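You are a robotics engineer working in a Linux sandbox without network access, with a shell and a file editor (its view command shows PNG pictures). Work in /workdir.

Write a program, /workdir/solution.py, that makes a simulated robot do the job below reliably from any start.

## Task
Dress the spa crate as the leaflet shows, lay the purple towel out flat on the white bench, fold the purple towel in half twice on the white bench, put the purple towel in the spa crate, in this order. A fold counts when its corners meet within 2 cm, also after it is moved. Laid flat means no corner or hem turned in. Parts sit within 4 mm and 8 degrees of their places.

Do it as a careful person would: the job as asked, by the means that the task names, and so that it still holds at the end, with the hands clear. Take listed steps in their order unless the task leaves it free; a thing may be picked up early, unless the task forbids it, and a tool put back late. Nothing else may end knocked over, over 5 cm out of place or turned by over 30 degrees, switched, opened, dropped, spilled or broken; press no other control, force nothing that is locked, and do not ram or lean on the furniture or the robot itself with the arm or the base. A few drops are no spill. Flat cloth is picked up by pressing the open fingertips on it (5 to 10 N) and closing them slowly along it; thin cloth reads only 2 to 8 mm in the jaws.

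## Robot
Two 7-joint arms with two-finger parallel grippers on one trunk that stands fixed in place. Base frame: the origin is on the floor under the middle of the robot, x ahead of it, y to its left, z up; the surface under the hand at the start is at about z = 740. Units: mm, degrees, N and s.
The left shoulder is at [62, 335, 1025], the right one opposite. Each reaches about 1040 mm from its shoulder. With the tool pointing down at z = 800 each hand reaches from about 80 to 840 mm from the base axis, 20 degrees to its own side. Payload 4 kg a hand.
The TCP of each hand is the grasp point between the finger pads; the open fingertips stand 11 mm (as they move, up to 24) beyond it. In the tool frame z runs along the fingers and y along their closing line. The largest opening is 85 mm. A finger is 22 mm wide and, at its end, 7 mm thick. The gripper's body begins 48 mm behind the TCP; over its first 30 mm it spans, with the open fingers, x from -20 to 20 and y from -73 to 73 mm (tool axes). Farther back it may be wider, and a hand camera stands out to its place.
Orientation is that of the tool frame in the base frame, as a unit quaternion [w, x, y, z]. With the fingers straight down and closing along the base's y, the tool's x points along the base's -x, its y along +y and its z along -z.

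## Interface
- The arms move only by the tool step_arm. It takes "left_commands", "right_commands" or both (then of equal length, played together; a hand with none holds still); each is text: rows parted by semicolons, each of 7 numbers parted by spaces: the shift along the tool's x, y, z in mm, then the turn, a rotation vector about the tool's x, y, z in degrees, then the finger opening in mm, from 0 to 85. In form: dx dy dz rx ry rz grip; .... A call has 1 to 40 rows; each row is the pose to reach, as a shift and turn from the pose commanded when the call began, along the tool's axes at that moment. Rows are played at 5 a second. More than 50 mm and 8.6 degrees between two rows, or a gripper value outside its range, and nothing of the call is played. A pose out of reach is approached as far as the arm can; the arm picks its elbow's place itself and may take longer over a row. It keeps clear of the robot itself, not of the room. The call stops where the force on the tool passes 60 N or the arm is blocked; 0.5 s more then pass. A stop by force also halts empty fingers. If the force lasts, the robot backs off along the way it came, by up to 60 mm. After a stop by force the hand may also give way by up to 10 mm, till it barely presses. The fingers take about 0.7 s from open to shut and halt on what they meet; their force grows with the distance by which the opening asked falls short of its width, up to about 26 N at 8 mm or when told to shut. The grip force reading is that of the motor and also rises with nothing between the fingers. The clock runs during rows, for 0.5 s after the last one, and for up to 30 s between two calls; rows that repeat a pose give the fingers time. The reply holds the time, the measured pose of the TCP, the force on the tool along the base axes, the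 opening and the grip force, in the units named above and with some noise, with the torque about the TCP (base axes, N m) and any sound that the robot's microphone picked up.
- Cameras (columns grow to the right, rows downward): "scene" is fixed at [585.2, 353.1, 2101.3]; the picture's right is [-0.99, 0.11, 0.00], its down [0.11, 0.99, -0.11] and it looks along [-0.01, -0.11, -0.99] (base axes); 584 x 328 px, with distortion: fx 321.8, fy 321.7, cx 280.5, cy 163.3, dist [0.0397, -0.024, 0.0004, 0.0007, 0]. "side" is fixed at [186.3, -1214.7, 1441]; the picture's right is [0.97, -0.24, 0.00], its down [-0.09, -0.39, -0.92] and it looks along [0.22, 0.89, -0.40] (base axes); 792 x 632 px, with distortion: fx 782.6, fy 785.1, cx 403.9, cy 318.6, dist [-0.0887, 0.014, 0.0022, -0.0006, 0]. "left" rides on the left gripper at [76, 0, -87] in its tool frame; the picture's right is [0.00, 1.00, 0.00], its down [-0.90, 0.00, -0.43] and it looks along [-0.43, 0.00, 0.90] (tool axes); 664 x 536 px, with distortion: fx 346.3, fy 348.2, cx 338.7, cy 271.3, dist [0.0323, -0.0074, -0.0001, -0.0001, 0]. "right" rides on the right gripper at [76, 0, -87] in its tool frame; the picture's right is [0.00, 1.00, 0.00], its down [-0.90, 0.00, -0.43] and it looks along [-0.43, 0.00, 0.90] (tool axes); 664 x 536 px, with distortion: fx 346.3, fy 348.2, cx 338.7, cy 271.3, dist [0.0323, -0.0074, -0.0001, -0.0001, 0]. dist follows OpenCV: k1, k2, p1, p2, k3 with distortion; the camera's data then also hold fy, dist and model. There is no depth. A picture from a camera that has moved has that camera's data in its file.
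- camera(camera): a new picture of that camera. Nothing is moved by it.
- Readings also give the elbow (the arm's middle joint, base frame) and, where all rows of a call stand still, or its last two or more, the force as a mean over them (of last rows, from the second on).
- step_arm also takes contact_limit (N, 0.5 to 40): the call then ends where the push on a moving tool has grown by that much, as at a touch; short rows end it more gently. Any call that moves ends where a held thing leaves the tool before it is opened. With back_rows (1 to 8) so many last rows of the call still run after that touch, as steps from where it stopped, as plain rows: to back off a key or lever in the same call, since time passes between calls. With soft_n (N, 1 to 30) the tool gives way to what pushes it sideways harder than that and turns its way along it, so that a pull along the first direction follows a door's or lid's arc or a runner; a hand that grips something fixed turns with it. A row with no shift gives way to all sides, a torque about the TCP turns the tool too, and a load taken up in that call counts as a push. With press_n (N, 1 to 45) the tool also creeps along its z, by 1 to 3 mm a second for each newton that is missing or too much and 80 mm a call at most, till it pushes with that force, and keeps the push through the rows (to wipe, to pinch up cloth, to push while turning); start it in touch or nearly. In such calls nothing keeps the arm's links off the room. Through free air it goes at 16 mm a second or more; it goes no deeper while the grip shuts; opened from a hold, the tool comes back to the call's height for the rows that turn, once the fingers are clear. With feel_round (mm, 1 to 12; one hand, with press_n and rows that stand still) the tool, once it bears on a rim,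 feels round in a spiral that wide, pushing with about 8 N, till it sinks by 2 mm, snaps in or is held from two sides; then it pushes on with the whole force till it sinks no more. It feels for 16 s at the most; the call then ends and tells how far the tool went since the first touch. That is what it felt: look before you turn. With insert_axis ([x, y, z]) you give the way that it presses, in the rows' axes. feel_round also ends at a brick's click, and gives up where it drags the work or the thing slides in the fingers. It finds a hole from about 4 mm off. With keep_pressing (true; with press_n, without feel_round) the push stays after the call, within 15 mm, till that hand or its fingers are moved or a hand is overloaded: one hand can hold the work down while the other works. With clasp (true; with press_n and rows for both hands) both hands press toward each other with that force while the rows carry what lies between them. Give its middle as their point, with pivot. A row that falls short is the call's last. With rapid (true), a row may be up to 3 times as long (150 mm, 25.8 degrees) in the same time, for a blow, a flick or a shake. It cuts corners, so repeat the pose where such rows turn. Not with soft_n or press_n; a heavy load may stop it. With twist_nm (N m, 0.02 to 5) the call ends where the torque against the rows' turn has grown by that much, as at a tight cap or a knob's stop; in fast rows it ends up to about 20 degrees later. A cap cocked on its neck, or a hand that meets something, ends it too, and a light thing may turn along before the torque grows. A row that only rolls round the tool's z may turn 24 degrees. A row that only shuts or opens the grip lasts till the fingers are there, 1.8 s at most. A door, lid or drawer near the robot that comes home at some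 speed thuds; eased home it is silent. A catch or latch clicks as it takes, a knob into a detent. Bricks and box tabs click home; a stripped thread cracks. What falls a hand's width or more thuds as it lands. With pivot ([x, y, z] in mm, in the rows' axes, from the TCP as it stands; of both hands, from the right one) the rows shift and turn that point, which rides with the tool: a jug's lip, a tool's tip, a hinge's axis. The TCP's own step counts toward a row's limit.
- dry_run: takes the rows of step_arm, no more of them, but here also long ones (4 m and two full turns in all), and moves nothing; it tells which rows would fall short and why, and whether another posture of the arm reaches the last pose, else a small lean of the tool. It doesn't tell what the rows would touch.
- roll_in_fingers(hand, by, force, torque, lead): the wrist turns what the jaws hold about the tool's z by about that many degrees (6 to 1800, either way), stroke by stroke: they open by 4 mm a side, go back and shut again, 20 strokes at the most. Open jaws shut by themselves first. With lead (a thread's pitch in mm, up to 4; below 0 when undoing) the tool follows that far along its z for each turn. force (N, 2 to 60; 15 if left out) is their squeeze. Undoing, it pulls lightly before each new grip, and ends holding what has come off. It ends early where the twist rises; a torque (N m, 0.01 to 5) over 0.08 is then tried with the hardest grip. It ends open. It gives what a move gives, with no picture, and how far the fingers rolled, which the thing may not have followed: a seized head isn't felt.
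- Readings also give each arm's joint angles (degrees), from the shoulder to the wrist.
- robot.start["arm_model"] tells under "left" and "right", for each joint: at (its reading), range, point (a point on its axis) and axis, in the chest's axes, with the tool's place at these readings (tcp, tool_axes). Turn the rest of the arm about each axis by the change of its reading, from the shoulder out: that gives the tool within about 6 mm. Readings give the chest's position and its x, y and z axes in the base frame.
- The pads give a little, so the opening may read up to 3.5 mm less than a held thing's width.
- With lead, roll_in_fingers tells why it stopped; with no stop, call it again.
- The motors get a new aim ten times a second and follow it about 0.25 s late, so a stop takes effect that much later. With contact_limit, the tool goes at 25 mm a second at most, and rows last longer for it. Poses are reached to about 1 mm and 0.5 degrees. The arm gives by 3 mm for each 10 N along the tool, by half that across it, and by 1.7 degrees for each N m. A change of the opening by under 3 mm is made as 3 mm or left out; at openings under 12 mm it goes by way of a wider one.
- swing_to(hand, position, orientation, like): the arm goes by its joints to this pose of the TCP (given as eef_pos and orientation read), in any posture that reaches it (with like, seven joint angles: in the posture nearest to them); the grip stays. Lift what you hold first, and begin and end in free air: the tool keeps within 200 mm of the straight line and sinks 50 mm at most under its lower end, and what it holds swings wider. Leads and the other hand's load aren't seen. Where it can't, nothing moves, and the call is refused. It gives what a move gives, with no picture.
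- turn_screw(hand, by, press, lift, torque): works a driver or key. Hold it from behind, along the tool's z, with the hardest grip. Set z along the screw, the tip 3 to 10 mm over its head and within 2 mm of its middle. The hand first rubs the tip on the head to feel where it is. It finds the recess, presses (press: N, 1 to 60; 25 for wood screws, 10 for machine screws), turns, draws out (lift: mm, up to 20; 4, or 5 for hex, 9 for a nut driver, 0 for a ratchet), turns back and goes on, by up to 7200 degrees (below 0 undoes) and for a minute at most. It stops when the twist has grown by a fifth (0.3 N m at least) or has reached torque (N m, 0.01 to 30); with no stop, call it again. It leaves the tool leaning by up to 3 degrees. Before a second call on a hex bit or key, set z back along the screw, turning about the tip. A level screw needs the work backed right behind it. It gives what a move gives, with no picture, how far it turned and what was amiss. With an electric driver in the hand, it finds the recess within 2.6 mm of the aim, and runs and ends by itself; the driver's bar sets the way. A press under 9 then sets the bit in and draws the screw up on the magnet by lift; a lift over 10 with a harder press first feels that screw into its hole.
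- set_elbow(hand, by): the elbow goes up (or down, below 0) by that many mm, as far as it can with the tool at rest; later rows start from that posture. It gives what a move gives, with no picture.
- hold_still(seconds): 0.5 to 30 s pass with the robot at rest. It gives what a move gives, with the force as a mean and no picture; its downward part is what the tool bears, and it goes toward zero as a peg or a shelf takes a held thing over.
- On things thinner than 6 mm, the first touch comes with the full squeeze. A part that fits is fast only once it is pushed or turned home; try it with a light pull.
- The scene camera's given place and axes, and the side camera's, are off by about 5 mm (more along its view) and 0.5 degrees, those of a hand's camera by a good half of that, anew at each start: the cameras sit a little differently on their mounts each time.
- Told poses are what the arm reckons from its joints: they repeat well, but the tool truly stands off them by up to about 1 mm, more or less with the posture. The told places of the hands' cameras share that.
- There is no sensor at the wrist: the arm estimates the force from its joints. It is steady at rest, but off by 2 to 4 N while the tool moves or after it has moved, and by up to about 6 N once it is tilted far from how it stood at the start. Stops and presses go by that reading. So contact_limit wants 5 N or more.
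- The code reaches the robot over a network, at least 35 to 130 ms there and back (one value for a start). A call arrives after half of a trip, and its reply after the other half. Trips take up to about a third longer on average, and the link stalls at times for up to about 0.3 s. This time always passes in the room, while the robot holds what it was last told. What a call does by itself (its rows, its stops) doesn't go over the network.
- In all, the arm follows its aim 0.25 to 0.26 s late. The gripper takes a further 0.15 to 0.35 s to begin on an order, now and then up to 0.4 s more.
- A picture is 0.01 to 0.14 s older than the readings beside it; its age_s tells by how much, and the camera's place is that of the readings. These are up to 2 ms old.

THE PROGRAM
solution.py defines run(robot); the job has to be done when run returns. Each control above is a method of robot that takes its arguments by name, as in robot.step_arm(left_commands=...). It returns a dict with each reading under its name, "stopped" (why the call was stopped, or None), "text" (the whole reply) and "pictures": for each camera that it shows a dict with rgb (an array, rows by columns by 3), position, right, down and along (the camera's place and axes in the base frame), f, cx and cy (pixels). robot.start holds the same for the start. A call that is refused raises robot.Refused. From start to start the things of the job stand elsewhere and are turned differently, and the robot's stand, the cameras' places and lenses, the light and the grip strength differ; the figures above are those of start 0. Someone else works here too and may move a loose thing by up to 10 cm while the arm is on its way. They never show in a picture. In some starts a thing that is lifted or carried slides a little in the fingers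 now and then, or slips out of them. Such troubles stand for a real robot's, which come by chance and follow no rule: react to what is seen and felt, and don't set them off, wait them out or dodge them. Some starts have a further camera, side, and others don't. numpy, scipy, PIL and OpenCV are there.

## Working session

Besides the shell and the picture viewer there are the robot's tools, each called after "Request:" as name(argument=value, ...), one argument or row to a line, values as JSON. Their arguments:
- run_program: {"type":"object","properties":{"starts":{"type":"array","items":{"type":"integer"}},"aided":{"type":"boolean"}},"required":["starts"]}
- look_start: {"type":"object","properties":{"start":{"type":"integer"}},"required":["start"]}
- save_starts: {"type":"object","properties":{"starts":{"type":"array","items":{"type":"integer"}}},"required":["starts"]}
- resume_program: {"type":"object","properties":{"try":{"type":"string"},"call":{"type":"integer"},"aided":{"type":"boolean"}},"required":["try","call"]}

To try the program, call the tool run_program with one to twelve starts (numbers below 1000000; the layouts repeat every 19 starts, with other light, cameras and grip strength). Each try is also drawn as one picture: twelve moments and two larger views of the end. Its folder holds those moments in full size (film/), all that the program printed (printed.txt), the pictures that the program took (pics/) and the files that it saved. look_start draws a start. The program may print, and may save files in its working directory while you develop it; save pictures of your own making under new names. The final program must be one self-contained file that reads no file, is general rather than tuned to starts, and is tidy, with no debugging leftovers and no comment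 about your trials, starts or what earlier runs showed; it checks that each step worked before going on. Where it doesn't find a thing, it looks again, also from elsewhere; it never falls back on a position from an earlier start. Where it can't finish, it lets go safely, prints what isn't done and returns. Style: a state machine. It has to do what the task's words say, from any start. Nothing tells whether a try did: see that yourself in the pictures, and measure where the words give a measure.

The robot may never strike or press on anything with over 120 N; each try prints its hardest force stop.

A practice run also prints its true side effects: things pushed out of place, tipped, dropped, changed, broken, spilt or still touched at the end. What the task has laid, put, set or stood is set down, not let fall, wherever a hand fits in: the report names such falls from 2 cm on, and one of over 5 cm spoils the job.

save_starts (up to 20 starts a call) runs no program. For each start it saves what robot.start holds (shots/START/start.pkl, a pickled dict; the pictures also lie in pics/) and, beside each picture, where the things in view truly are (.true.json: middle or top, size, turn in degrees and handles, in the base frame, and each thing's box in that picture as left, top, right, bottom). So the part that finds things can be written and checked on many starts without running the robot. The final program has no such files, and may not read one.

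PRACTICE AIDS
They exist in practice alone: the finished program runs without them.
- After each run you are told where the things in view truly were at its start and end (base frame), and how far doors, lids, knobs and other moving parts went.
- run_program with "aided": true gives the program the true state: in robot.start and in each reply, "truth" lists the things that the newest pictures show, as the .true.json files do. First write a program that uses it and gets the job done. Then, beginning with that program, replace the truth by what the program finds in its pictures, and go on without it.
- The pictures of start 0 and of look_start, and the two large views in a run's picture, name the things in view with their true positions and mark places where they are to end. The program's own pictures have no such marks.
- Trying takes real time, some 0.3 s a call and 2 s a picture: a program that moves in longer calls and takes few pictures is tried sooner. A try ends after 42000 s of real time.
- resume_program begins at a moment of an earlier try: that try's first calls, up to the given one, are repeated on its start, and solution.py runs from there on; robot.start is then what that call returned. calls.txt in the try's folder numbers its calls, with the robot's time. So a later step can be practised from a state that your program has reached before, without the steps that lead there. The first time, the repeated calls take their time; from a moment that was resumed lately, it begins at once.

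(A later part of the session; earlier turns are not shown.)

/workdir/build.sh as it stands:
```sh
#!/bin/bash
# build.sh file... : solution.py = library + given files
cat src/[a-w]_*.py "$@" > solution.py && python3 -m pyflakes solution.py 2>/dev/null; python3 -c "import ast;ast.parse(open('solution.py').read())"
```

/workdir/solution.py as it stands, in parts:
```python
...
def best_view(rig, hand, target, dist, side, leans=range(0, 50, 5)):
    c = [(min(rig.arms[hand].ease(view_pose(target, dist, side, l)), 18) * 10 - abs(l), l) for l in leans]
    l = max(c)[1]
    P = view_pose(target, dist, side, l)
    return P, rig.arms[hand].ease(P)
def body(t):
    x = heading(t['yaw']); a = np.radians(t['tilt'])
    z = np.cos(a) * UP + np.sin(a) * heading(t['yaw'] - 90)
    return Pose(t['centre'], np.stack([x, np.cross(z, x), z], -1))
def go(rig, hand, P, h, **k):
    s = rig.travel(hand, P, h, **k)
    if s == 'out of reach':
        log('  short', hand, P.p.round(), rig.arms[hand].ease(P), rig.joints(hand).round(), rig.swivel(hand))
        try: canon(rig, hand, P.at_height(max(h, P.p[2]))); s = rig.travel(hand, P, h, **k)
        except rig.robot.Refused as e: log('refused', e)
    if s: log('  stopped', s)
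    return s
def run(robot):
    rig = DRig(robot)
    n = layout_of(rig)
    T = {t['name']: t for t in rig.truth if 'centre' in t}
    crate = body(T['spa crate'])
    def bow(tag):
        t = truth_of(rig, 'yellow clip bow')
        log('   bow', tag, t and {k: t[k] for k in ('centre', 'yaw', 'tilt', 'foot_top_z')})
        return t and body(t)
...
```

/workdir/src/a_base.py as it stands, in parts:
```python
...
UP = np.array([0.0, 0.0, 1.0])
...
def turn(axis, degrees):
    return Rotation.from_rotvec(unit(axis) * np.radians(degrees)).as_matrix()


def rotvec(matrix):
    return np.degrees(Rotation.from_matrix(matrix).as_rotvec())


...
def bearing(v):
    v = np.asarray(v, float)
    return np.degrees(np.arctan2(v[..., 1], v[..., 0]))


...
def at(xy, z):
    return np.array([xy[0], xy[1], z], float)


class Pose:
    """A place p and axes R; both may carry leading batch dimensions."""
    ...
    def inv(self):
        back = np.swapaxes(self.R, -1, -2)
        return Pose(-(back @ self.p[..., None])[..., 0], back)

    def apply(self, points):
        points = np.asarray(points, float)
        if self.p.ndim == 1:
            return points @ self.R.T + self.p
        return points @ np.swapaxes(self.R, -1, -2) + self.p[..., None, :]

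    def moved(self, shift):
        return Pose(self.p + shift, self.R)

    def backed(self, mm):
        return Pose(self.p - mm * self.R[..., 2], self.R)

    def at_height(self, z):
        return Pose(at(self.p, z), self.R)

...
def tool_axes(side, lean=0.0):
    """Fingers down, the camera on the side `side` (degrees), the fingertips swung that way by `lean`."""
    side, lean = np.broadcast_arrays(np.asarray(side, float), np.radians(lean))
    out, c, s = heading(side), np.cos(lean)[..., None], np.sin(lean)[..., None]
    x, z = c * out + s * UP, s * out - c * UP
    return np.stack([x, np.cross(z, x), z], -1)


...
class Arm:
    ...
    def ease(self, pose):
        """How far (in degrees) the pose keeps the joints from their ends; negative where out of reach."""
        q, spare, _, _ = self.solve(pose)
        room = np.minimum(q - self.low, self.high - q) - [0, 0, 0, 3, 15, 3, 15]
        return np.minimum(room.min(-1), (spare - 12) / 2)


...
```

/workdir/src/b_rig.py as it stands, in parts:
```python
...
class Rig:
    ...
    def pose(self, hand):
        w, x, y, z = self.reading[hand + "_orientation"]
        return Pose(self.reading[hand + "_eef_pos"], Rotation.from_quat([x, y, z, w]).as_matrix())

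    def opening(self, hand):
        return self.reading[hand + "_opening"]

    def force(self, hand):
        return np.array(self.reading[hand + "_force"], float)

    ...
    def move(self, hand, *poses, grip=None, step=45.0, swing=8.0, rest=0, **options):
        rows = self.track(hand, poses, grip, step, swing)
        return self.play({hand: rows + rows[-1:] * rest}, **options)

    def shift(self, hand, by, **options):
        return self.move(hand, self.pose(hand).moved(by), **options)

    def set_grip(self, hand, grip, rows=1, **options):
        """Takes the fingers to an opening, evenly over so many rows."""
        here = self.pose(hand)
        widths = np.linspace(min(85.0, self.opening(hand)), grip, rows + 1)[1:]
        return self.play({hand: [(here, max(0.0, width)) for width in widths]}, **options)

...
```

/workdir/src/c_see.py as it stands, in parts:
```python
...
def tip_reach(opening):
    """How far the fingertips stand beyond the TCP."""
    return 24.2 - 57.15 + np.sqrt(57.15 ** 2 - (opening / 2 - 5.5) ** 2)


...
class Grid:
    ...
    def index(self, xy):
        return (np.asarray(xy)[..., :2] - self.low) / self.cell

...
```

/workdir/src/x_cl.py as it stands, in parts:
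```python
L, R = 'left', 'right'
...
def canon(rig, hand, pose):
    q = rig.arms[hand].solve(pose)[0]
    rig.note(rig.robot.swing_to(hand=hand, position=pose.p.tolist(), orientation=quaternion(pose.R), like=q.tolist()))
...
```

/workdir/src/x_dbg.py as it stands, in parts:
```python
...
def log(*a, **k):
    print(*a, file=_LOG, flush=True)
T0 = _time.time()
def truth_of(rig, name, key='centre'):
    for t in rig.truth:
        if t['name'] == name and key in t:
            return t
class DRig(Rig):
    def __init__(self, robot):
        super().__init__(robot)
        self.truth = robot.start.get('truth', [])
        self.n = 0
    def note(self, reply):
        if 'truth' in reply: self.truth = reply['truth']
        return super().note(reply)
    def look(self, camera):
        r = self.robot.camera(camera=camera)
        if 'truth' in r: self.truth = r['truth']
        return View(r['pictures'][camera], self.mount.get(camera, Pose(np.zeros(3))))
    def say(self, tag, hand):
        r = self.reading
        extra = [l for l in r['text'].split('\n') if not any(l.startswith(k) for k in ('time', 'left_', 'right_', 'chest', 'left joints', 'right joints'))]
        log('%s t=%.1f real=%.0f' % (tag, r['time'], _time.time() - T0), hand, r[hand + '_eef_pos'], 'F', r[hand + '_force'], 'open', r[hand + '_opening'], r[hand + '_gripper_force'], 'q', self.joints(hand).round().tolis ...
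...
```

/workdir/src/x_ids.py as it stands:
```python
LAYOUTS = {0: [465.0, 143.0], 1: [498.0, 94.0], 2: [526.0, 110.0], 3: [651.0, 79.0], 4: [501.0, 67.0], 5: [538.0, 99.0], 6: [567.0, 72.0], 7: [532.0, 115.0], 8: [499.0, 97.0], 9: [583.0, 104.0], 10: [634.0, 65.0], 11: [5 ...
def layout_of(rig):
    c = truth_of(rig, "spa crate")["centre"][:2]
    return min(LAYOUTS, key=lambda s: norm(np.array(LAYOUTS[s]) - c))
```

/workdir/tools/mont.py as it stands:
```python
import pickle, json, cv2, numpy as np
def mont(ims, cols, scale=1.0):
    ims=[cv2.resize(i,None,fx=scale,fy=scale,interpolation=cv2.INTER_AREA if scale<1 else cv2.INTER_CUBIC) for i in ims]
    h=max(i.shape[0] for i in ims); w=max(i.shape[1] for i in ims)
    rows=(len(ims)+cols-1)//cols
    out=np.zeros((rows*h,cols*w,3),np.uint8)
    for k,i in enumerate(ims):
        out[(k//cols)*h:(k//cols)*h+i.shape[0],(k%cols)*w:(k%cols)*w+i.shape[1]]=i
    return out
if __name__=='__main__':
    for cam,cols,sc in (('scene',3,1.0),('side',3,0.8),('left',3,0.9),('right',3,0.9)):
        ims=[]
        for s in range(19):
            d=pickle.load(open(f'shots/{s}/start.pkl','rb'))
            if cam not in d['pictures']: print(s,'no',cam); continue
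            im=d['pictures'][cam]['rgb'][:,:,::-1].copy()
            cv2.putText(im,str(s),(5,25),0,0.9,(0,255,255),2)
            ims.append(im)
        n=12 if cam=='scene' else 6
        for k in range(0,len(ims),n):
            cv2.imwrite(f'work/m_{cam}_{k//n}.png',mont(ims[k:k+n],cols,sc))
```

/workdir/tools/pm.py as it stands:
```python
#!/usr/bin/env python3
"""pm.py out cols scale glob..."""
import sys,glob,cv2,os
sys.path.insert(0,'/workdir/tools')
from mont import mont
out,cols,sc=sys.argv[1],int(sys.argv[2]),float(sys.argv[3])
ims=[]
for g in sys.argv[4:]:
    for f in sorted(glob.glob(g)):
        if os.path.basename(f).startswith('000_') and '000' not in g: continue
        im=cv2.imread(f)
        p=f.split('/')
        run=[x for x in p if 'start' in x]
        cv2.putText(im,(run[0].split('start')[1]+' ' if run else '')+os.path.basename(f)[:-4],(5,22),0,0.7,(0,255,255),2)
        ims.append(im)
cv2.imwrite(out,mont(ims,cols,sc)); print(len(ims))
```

View /workdir/work/a.png

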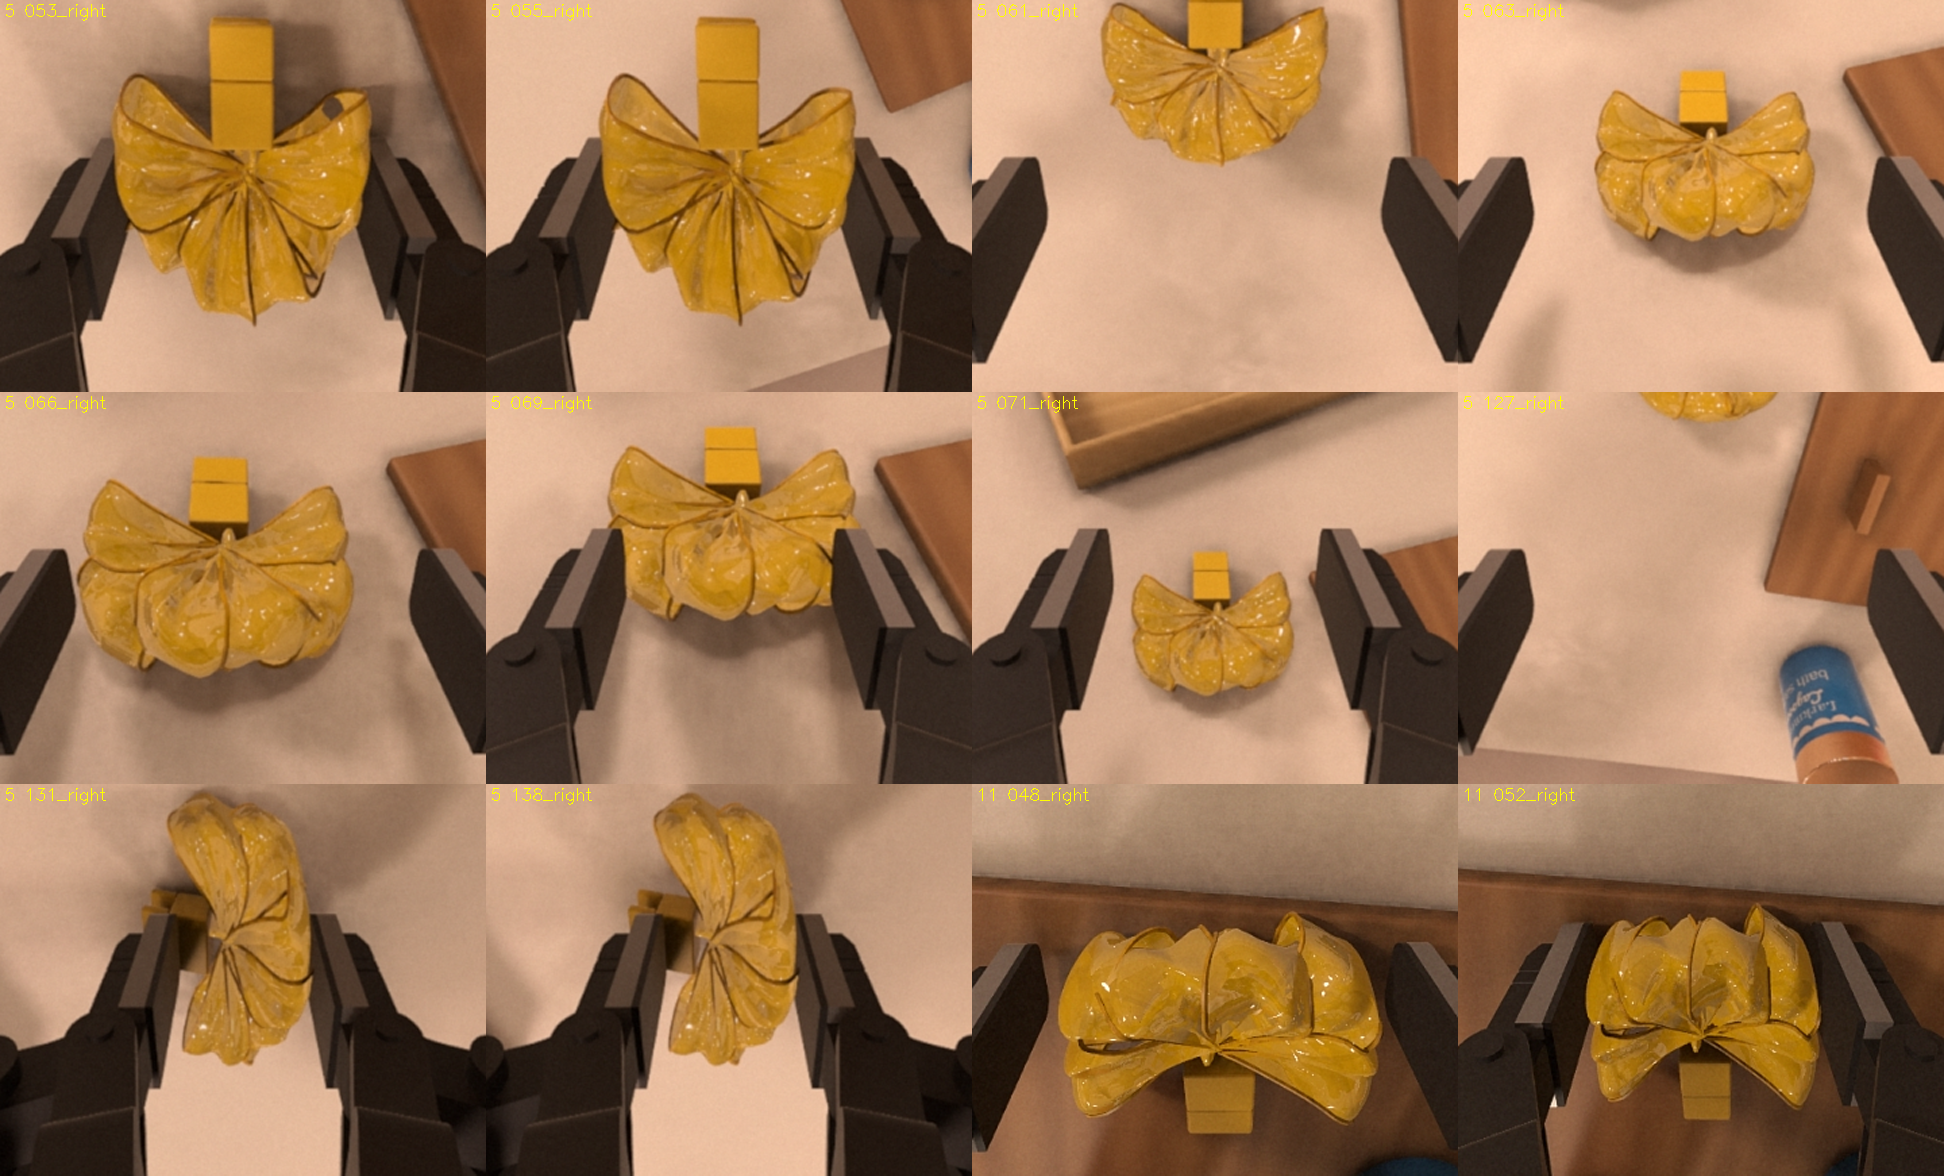

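```bash
cd /workdir; python3 - <<'E'
import re
s=open('src/x_dbg.py').read()
s=s.replace("""def truth_of(rig, name, key='centre'):
    for t in rig.truth:
        if t['name'] == name and key in t:
            return t
""","""def truth_of(rig, name):
    return rig.known.get(name)
""")
s=s.replace("""        self.truth = robot.start.get('truth', [])
        self.n = 0
    def note(self, reply):
        if 'truth' in reply: self.truth = reply['truth']
""","""        self.known = {}
        self.learn(robot.start)
    def learn(self, r):
        for t in r.get('truth', []):
            if 'centre' in t: self.known[t['name']] = t
    def note(self, reply):
        self.learn(reply)
""").replace("        if 'truth' in r: self.truth = r['truth']\n","        self.learn(r)\n")
s=s.replace("for k in ('time', 'left_',","for k in ('hardest', 'stops so', 'time', 'left_',")
open('src/x_dbg.py','w').write(s)
e=open('exp.py').read()
head=e[:e.index('def run(robot)')]
open('src/x_cl.py','a').write(head)
E
cat > exp.py <<'E'

def run(robot):
    rig = DRig(robot)
    n = layout_of(rig)
    def bow(tag):
        t = truth_of(rig, 'yellow clip bow')
        log('   bow', tag, t['centre'], t['yaw'], t['tilt'])
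        return body(t)
    def brief(tag, h):
        log(tag, h, rig.pose(h).p, 'F', rig.force(h), 'open', rig.opening(h), rig.reading[h + '_gripper_force'], rig.reading['stopped'] or '')
    rig.move(R, rig.pose(R).at_height(1150), Pose([450, -230, 1150], rig.pose(R).R)) if rig.pose(R).p[1] < -350 else None
    canon(rig, L, Pose([420, 400, 1100], tool_axes(0, 10)))
    canon(rig, R, Pose([480, -230, 1150], tool_axes(10, 20))); rig.look(R)
    B = bow('start'); yaw = bearing(B.R[:, 0])
    floor = B.p[2] - 13
    P = Pose(at(B.apply([0, 0, -23]), floor + 2 + tip_reach(20)), tool_axes(yaw + 90))
    log('dry', {k: v for k, v in robot.dry_run(right_commands='0 0 100 0 30 0 85; 0 0 200 0 60 0 85; 900 0 200 0 60 0 85').items() if k not in ('truth', 'pictures')})
    log('ease', rig.arms[R].ease(P))
    go(rig, R, P.moved([0, 0, 60]), 920, grip=45); rig.look(R); B = bow('above')
    P = Pose(at(B.apply([0, 0, -23]), floor + 2 + tip_reach(20)), tool_axes(bearing(B.R[:, 0]) + 90))
    rig.move(R, P, step=15, contact_limit=8); brief('at clip', R)
    rig.set_grip(R, 0, rows=3); rig.move(R, rig.pose(R), rest=2); brief('shut', R); rig.look(R); B = bow('held')
    rig.shift(R, [0, 0, 100]); brief('lifted', R); rig.look(R); B = bow('lifted')
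    G = B.inv() @ rig.pose(R)
    log('grasp', G.p.round(1), G.R.round(2).tolist())
    TH = np.array([[1., 0, 0], [0, -1, 0], [0, 0, -1]])
    best = None
    for x in (420, 500, 580):
        for az in range(60, 181, 15):
            for tilt in (30, 45, 60):
                H = body(dict(centre=[x, 0, 960], yaw=az + 90, tilt=tilt))
                eR = rig.arms[R].ease(H @ G)
                for roll in (0, 180):
                    e = min(eR, *[rig.arms[L].ease(H @ Pose([0, 0, z], TH @ turn(UP, roll + r))) for z in (20, 130) for r in (0, 90)])
                    if best is None or e > best[0]: best = (e, x, az, tilt, roll, H)
    log('handover', best[:5]); H, roll = best[5], best[4]
    go(rig, R, H @ G, 900); rig.say('at handover', R)
    def lp(tip, w, r=0, x=0, y=0): return H @ Pose([x, y, tip + tip_reach(w)], TH @ turn(UP, roll + r))
    go(rig, L, lp(110, 30), 1050); rig.say('left', L); rig.look(L); rig.look('side'); B = bow('handover')
    log('expected', H.p, 'off', (H.inv() @ B).p.round(1), rotvec((H.inv() @ B).R).round())
    H = Pose(B.p, H.R)
    rig.move(L, lp(45, 0), grip=0); rig.look(L)
    rig.move(L, lp(10, 0), step=2, contact_limit=5); log('top at', (H.inv() @ rig.pose(L)).p[2] - tip_reach(0), rig.force(L), rig.force(R)); rig.move(L, lp(45, 0)); rig.look(L); bow('touched')
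    def probe(tip, w, wide, r=0, x=0):
        rig.move(L, lp(tip, w, r, x), grip=wide, step=20); rig.set_grip(L, 0, rows=4); rig.move(L, rig.pose(L), rest=1)
        o = rig.opening(L); p = (H.inv() @ rig.pose(L)).p
        log('probe r%d x%d tip %.1f open %.1f gf %.0f' % (r, x, p[2] - tip_reach(o), o, rig.reading[L + '_gripper_force']), p.round(1), 'FR', (rig.force(R) @ H.R).round(), 'Ropen', rig.opening(R))
        rig.look(L); rig.set_grip(L, wide)
    rig.set_grip(L, 50)
    if n % 2:
        for tip in (0, 6, 12, 18, 24): probe(tip, 25, 50)
        bow('probed')
        for x in (16, 22, 28, 34, 38): probe(2, 25, 50, x=x)
    else:
        rig.move(L, lp(60, 60, 90), grip=85)
        for tip in (-2, 4, 10, 15, 20, 25): probe(tip, 55, 85, 90)
    rig.move(L, lp(60, 25), grip=50); rig.look(L); B = bow('probed')
    H = Pose(B.p, H.R)
    rig.move(L, lp(0, 25), step=20); rig.set_grip(L, 0, rows=4); rig.move(L, rig.pose(L), rest=1); brief('left shut', L)
    rig.set_grip(R, 50); rig.move(R, rig.pose(R).backed(50)); rig.look(R); B = bow('handed'); brief('left', L)
    rig.move(R, rig.pose(R).backed(50)); rig.look(R); rig.look(L)
    G = H.inv() @ rig.pose(L); log('left grasp', G.p.round(1), rotvec(G.R).round())
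    for a in (30, 60, 90):
        rig.move(L, H @ Pose([0, 0, 0], turn(UP, a * (1 if roll == 0 else 1))) @ G); rig.look(R)
    go(rig, R, Pose([420, -260, 1050], tool_axes(10, 10)), 0)
    crate = body(truth_of(rig, 'spa crate'))
    goals = [crate @ Pose([104, -127.5, 18 + 35], turn(UP, f)) for f in (0, 180)]
    f = int(np.argmax([rig.arms[L].ease(g @ G) for g in goals])); goal = goals[f]
    log('goal', f, goal.p.round(), [rig.arms[L].ease(g @ G) for g in goals])
    go(rig, L, (goal @ G).moved([0, 0, 12]), 930); rig.look(L); B = bow('above')
    crate = body(truth_of(rig, 'spa crate')); goal = crate @ Pose([104, -127.5, 18 + 35], turn(UP, f * 180))
    rig.shift(L, at(goal.p - B.p, 0)); rig.look(L); bow('aligned')
    rig.shift(L, [0, 0, -10]); P = rig.pose(L)
    for k in range(1, 16):
        s = rig.shift(L, [0, 0, -3.5], rest=2); brief('push', L)
        if k % 3 == 0: rig.look(L); bow('push')
        if rig.force(L)[2] > 35 or s: break
    rig.look(L); rig.look('side'); bow('pushed')
    rig.set_grip(L, 60, rows=2); rig.move(L, rig.pose(L).backed(60)); rig.look(L); B = bow('released')
    for side in (-60, 20, -120):
        P, e = best_view(rig, L, B.p, 200, side)
        if e > 10: go(rig, L, P, 900); rig.look(L)
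E
./build.sh src/x_dbg.py src/x_ids.py src/x_cl.py exp.py
```

```text
(no output)
```

Request:
run_program(
  starts=[14,11,0],
  aided=true,
)

```text
start 14: the program ran to its end; ended at 144 s after 107 calls; force stops 0; side effects: none; picture: runs/008_start14/film.png
truly, at the start (base frame, mm): spa crate middle [576.0, 109.0, 758.0], turned -113.0 degrees; citrus lotion bottle middle [344.0, -47.0, 795.0], turned 90.0 degrees; bath salts jar middle [626.0, -197.0, 782.0], turned -70.0 degrees; guest soap middle [528.0, -132.0, 782.0], turned 77.0 degrees; red votive candle middle [829.0, -180.0, 765.0], turned -45.0 degrees; yellow clip bow middle [418.0, -224.0, 753.0], turned 14.0 degrees; purple towel middle [558.0, 421.0, 761.0], its own corners [[448.0, 383.0, 745.0], [545.0, 341.0, 745.0], [692.0, 325.0, 743.0], [469.0, 436.0, 799.0]], 27% lying open; white bench top [588.0, 190.0, 740.0], turned -90.0 degrees; spa crate top [564.0, 81.0, 745.0], turned -113.0 degrees; spa goods board middle [583.0, -180.0, 753.0], turned -90.0 degrees
truly, at the end (base frame, mm): spa crate middle [576.0, 109.0, 758.0], turned -113.0 degrees; citrus lotion bottle middle [344.0, -47.0, 795.0], turned 90.0 degrees; bath salts jar middle [626.0, -197.0, 782.0], turned -70.0 degrees; guest soap middle [528.0, -132.0, 782.0], turned 77.0 degrees; red votive candle middle [829.0, -180.0, 765.0], turned -45.0 degrees; yellow clip bow middle [418.0, -277.0, 753.0], turned 72.0 degrees; purple towel middle [557.0, 421.0, 761.0], its own corners [[448.0, 383.0, 745.0], [545.0, 341.0, 745.0], [692.0, 325.0, 743.0], [469.0, 436.0, 799.0]], 27% lying open; white bench top [588.0, 190.0, 740.0], turned -90.0 degrees; spa crate top [564.0, 81.0, 745.0],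 turned -113.0 degrees; spa goods board middle [583.0, -180.0, 753.0], turned -90.0 degrees; tulle frill middle [339.0, -638.0, 971.0]; bottle cap middle [294.0, -616.0, 914.0], turned -83.0 degrees; fern gift bag back handle middle [317.0, -650.0, 1009.0], turned -90.0 degrees; fern gift bag front handle middle [271.0, -655.0, 1003.0], turned -88.0 degrees; fern gift bow middle [253.0, -659.0, 986.0], turned -88.0 degrees; shower gel bottle middle [294.0, -616.0, 837.0], turned -83.0 degrees

start 11: the program ran to its end; ended at 150 s after 116 calls; force stops 0; side effects: none; picture: runs/008_start11/film.png
truly, at the start (base frame, mm): spa crate middle [596.0, 105.0, 758.0], turned -180.0 degrees; citrus lotion bottle middle [809.0, -254.0, 795.0], turned -109.0 degrees; bath salts jar middle [656.0, -223.0, 782.0], turned -93.0 degrees; guest soap middle [506.0, -350.0, 774.0], turned 148.0 degrees; red votive candle middle [557.0, -243.0, 773.0], turned -154.0 degrees; yellow clip bow middle [588.0, -139.0, 761.0], turned -178.0 degrees; purple towel middle [640.0, 449.0, 762.0], its own corners [[521.0, 425.0, 746.0], [608.0, 371.0, 747.0], [755.0, 327.0, 747.0], [558.0, 469.0, 798.0]], 26% lying open; white bench top [588.0, 190.0, 740.0], turned -90.0 degrees; spa crate top [566.0, 105.0, 745.0], turned -180.0 degrees; spa goods board middle [578.0, -179.0, 753.0], turned -93.0 degrees; spa crate leaflet middle [876.0, 78.0, 873.0], turned -97.0 degrees
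truly, at the end (base frame, mm): spa crate middle [596.0, 105.0, 758.0], turned -180.0 degrees; citrus lotion bottle middle [809.0, -254.0, 795.0], turned -109.0 degrees; bath salts jar middle [662.0, -190.0, 782.0], turned -91.0 degrees; guest soap middle [506.0, -350.0, 774.0], turned 148.0 degrees; red votive candle middle [563.0, -216.0, 773.0], turned -151.0 degrees; yellow clip bow middle [504.0, 316.0, 754.0], turned -177.0 degrees; purple towel middle [640.0, 449.0, 762.0], its own corners [[521.0, 425.0, 746.0], [608.0, 371.0, 747.0], [755.0, 327.0, 747.0], [558.0, 469.0, 798.0]], 26% lying open; white bench top [588.0, 190.0, 740.0], turned -90.0 degrees; spa crate top [566.0, 105.0, 745.0], turned -180.0 degrees; spa goods board middle [581.0, -150.0, 753.0], turned -91.0 degrees; tulle frill middle [339.0, -638.0, 971.0]; fern gift bag back handle middle [317.0, -650.0, 1009.0], turned -90.0 degrees; fern gift bag front handle middle [271.0, -655.0, 1003.0], turned -88.0 degrees; tulle frill middle [338.0, -669.0, 975.0]; fern gift bow middle [253.0, -659.0, 986.0], turned -88.0 degrees; shower gel bottle middle [294.0, -616.0, 837.0], turned -83.0 degrees

start 0: the program ran to its end; ended at 145 s after 91 calls; force stops 1, the hardest at 61 N; side effects: none; picture: runs/008_start0/film.png
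truly, at the start (base frame, mm): spa crate middle [465.0, 143.0, 758.0], turned 110.0 degrees; citrus lotion bottle middle [389.0, -158.0, 795.0], turned -134.0 degrees; bath salts jar middle [537.0, -316.0, 774.0], turned -156.0 degrees; guest soap middle [604.0, -182.0, 782.0], turned -92.0 degrees; red votive candle middle [814.0, -5.0, 765.0], turned 92.0 degrees; yellow clip bow middle [713.0, -162.0, 761.0], turned 162.0 degrees; purple towel middle [573.0, 425.0, 761.0], its own corners [[469.0, 380.0, 745.0], [573.0, 347.0, 745.0], [685.0, 324.0, 746.0], [488.0, 408.0, 794.0]], 28% lying open; white bench top [588.0, 190.0, 740.0], turned -90.0 degrees; spa crate top [455.0, 171.0, 745.0], turned 110.0 degrees; spa crate leaflet middle [875.0, 261.0, 873.0], turned -84.0 degrees
truly, at the end (base frame, mm): spa crate middle [465.0, 143.0, 758.0], turned 110.0 degrees; citrus lotion bottle middle [389.0, -158.0, 795.0], turned -134.0 degrees; bath salts jar middle [537.0, -316.0, 774.0], turned -156.0 degrees; guest soap middle [615.0, -190.0, 782.0], turned -96.0 degrees; red votive candle middle [814.0, -5.0, 765.0], turned 92.0 degrees; yellow clip bow middle [717.0, -210.0, 761.0], turned 160.0 degrees; purple towel middle [573.0, 425.0, 761.0], its own corners [[469.0, 380.0, 745.0], [573.0, 347.0, 745.0], [685.0, 324.0, 746.0], [488.0, 408.0, 794.0]], 28% lying open; white bench top [588.0, 190.0, 740.0], turned -90.0 degrees; spa crate top [455.0, 171.0, 745.0], turned 110.0 degrees; spa goods board middle [646.0, -192.0, 753.0], turned -98.0 degrees; tulle frill middle [339.0, -638.0, 971.0]; bottle cap middle [294.0, -616.0, 914.0], turned -83.0 degrees; fern gift bag back handle middle [317.0, -650.0, 1009.0], turned -90.0 degrees; fern gift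 bag front handle middle [271.0, -655.0, 1003.0], turned -88.0 degrees; tulle frill middle [337.0, -670.0, 975.0]; fern gift bow middle [253.0, -659.0, 986.0], turned -88.0 degrees
```

```bash
cd /workdir; for s in 11 14 0; do echo == $s; grep -v "^push\|bow push " runs/008_start$s/log.txt | cut -c1-170 | head -$((s==11?45:22)); done; grep "^dry" runs/008_start0/log.txt | cut -c1-900
```

```text
== 11
   bow start [588.0, -139.0, 761.0] -178.0 80
dry {'stopped': None, 'text': 'right hand would fall short: row 2, 3 (row 2: joint 4 at its end (1 is at the shoulder); short by 50.0 mm and 16.0 degrees; no clear postur
ease 54.34514873685217
   bow above [588.0, -139.0, 761.0] -178.0 80
at clip right [ 589.4 -161.2  792.8] F [2.2 1.  1.5] open 45.2 0.3 stopped in row 4 (right hand): the force on the tool changed by as much as was asked; the commanded pos
shut right [ 588.6 -161.4  792.8] F [2.  0.  2.2] open 0.0 36.0 
   bow held [585.0, -138.0, 759.0] -177.0 82
lifted right [ 588.  -161.8  893.7] F [1.5 0.5 0.1] open 0.0 36.3 
   bow lifted [585.0, -138.0, 761.0] -177.0 80
grasp [ -1.8 134.8  -0.5] [[0.02, 1.0, -0.0], [0.17, -0.01, -0.99], [-0.98, 0.02, -0.17]]
handover (np.float64(43.25884401732563), 500, 90, 30, 180)
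at handover t=31.2 real=91 right [502.3, -117.2, 1025.7] F [-0.5, -0.5, 0.9] open 0.0 36.4 q [-6.0, 26.0, -4.0, 99.0, -53.0, 70.0, -63.0] sw -3.0
left t=34.1 real=98 left [499.9, 67.0, 1075.7] F [-0.6, 1.7, -1.1] open 85.1 0.1 q [12.0, 21.0, -3.0, 83.0, -30.0, 71.0, -6.0] sw 3.0
   bow handover [585.0, -138.0, 761.0] -177.0 80
expected [500.   0. 960.] off [ -85.    20.  -241.3] [50.  3.  2.]
top at 20.180453189505528 [0.  1.  0.4] [0.8 0.2 0.4]
   bow touched [585.0, -138.0, 761.0] -177.0 80
probe r0 x0 tip 4.9 open 25.3 gf 43 [-1.6  1.5 28.7] FR [-1.  0.  0.] Ropen 0.0
probe r0 x0 tip 6.6 open 22.4 gf 43 [-0.3  0.3 30.5] FR [-1.  0.  0.] Ropen 0.0
probe r0 x0 tip 12.8 open 17.3 gf 43 [-0.2  0.8 37. ] FR [-0.  0.  0.] Ropen 0.0
probe r0 x0 tip 18.0 open 0.0 gf 34 [ 0.5  0.7 42. ] FR [-0.  0.  0.] Ropen 0.0
probe r0 x0 tip 23.4 open 0.0 gf 33 [-0.1  0.2 47.3] FR [-0.  0.  0.] Ropen 0.0
   bow probed [586.0, -160.0, 761.0] 179.0 80
probe r0 x16 tip 3.8 open 19.6 gf 45 [15.2  1.4 27.8] FR [-0.  0.  0.] Ropen 0.0
probe r0 x22 tip 1.9 open 22.8 gf 41 [22.4  1.6 25.8] FR [-1.  0.  0.] Ropen 0.0
probe r0 x28 tip 1.5 open 23.9 gf 39 [28.2 -0.9 25.4] FR [-0.  0.  0.] Ropen 0.0
probe r0 x34 tip 0.6 open 24.9 gf 42 [34.1 -1.2 24.4] FR [-0.  0.  0.] Ropen 0.0
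probe r0 x38 tip 1.9 open 0.0 gf 36 [38.   0.6 25.9] FR [-0.  0.  0.] Ropen 0.0
   bow probed [593.0, -154.0, 761.0] 177.0 80
left shut left [ 593.5 -142.2  783.3] F [0.  1.6 3.1] open 26.8 43.1 
   bow handed [594.0, -164.0, 762.0] 176.0 86
left left [ 593.6 -142.5  783.3] F [0.3 1.3 3. ] open 26.8 42.4 
left grasp [-0.6  1.2 25.1] [  -0. -180.   -1.]
goal 0 [492. 232. 811.] [np.float64(37.38446118783898), np.float64(-7.057786551980172)]
   bow above [491.0, 223.0, 810.0] 179.0 49
   bow aligned [493.0, 233.0, 811.0] 179.0 49
   bow pushed [496.0, 230.0, 792.0] 178.0 50
   bow released [504.0, 316.0, 754.0] -177.0 82
== 14
   bow start [418.0, -224.0, 753.0] 14.0 80
dry {'stopped': None, 'text': 'right hand would fall short: row 2, 3 (row 2: joint 4 at its end (1 is at the shoulder); short by 50.0 mm and 16.0 degrees; no clear postur
ease 21.89044705763918
   bow above [418.0, -224.0, 753.0] 14.0 80
at clip right [ 413.2 -202.   785.6] F [ 0.7  1.6 -0.6] open 45.3 0.1 stopped in row 4 (right hand): the force on the tool changed by as much as was asked; the commanded 
shut right [ 412.5 -201.7  785.7] F [-0.5  1.5  0.9] open 0.0 17.9 
   bow held [419.0, -224.0, 752.0] 14.0 81
lifted right [ 411.6 -202.7  886. ] F [ 0.2 -0.1  0.1] open 0.0 17.6 
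   bow lifted [419.0, -223.0, 753.0] 14.0 80
grasp [ -2.3 134.7   1.9] [[0.0, 1.0, 0.0], [0.17, 0.0, -0.99], [-0.99, 0.0, -0.17]]
handover (np.float64(42.98003631558568), 500, 90, 30, 180)
at handover t=33.6 real=95 right [503.0, -115.5, 1028.2] F [-3.2, 1.2, 1.8] open 0.0 18.1 q [3.0, 26.0, 9.0, 98.0, -57.0, 74.0, -59.0] sw 3.0
left t=36.6 real=102 left [500.1, 67.6, 1076.0] F [1.3, 0.1, 0.4] open 85.2 0.0 q [12.0, 21.0, -2.0, 83.0, -30.0, 71.0, -6.0] sw 3.0
   bow handover [419.0, -223.0, 753.0] 14.0 80
expected [500.   0. 960.] off [  81.    89.6 -290.8] [   9. -137.  -96.]
top at 59.5047397815824 [1.5 1.5 0.5] [-2.   2.   0.8]
   bow touched [419.0, -223.0, 753.0] 14.0 80
probe r90 x0 tip 1.1 open 53.9 gf 18 [-1.  -1.2 21.1] FR [ 2. -0.  2.] Ropen 0.0
probe r90 x0 tip 1.7 open 53.3 gf 17 [ 1.2 -1.  21.8] FR [ 2. -0.  3.] Ropen 0.0
probe r90 x0 tip 8.9 open 0.0 gf 18 [-1.4  1.7 32.9] FR [ 2. -1.  2.] Ropen 0.0
probe r90 x0 tip 9.6 open 0.0 gf 12 [ 1.2 -0.4 33.6] FR [ 2. -1.  2.] Ropen 0.0
probe r90 x0 tip 15.8 open 0.0 gf 17 [-0.5  0.4 39.7] FR [ 2. -1.  2.] Ropen 0.0
== 0
   bow start [713.0, -162.0, 761.0] 162.0 80
dry {'stopped': None, 'text': 'right hand would fall short: row 2, 3 (row 2: joint 4 at its end (1 is at the shoulder); short by 50.0 mm and 16.0 degrees; no clear postur
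ease 29.104630539299023
   bow above [713.0, -162.0, 761.0] 162.0 80
at clip right [ 706.6 -182.7  793.6] F [0.  1.2 0.5] open 45.1 0.0 stopped in row 5 (right hand): the force on the tool changed by as much as was asked; the commanded pos
shut right [ 706.1 -183.5  793.2] F [-0.3  2.   1.4] open 0.0 20.4 
   bow held [711.0, -160.0, 759.0] 162.0 81
lifted right [ 706.  -183.5  893. ] F [ 1.3  0.4 -1.1] open 0.0 20.6 
   bow lifted [711.0, -160.0, 761.0] 162.0 80
grasp [ -2.5 134.1  -0.6] [[0.0, 1.0, 0.0], [0.18, 0.0, -0.98], [-0.98, 0.0, -0.18]]
handover (np.float64(43.068610523991026), 500, 90, 30, 180)
at handover t=32.4 real=84 right [501.8, -117.0, 1026.1] F [2.1, 0.7, -0.9] open 0.0 20.5 q [-2.0, 26.0, 2.0, 99.0, -55.0, 72.0, -60.0] sw 0.0
left t=34.9 real=89 left [499.0, 65.9, 1076.1] F [-2.3, -1.1, 2.0] open 85.2 0.1 q [12.0, 21.0, -3.0, 83.0, -30.0, 71.0, -6.0] sw 3.0
   bow handover [711.0, -160.0, 761.0] 162.0 80
expected [500.   0. 960.] off [-211.    39.1 -252.3] [ 50. -15. -11.]
top at 24.574939562372577 [-1.8 -0.1  1.6] [ 1.   0.6 -1.6]
   bow touched [711.0, -160.0, 761.0] 162.0 80
probe r90 x0 tip 0.1 open 52.1 gf 22 [-0.1  1.2 20.4] FR [-1. -1. -1.] Ropen 0.0
probe r90 x0 tip 2.9 open 50.9 gf 21 [-0.3 -0.1 23.5] FR [-1. -1. -1.] Ropen 0.0
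probe r90 x0 tip 11.9 open 0.0 gf 16 [-0.6  4.5 35.8] FR [-1. -1. -1.] Ropen 0.0
probe r90 x0 tip 1.9 open 0.0 gf 19 [ 1.9 -4.3 25.8] FR [-1. -1. -1.] Ropen 0.0
probe r90 x0 tip 16.1 open 0.0 gf 20 [ 0.  -0.1 40. ] FR [-1. -1. -1.] Ropen 0.0
dry {'stopped': None, 'text': 'right hand would fall short: row 2, 3 (row 2: joint 4 at its end (1 is at the shoulder); short by 50.0 mm and 16.0 degrees; no clear posture reaches the last pose from here)', 'right hand would fall short': 'row 2, 3 (row 2: joint 4 at its end (1 is at the shoulder); short by 50.0 mm and 16.0 degrees; no clear posture reaches the last pose from here)'}
```

```bash
cd /workdir; python3 tools/pm.py work/a.png 7 0.42 'runs/008_start11/pics/*.png' 'runs/008_start14/pics/0[01]*.png' 'runs/008_start0/pics/0[01]*.png'
```

```text
43
```

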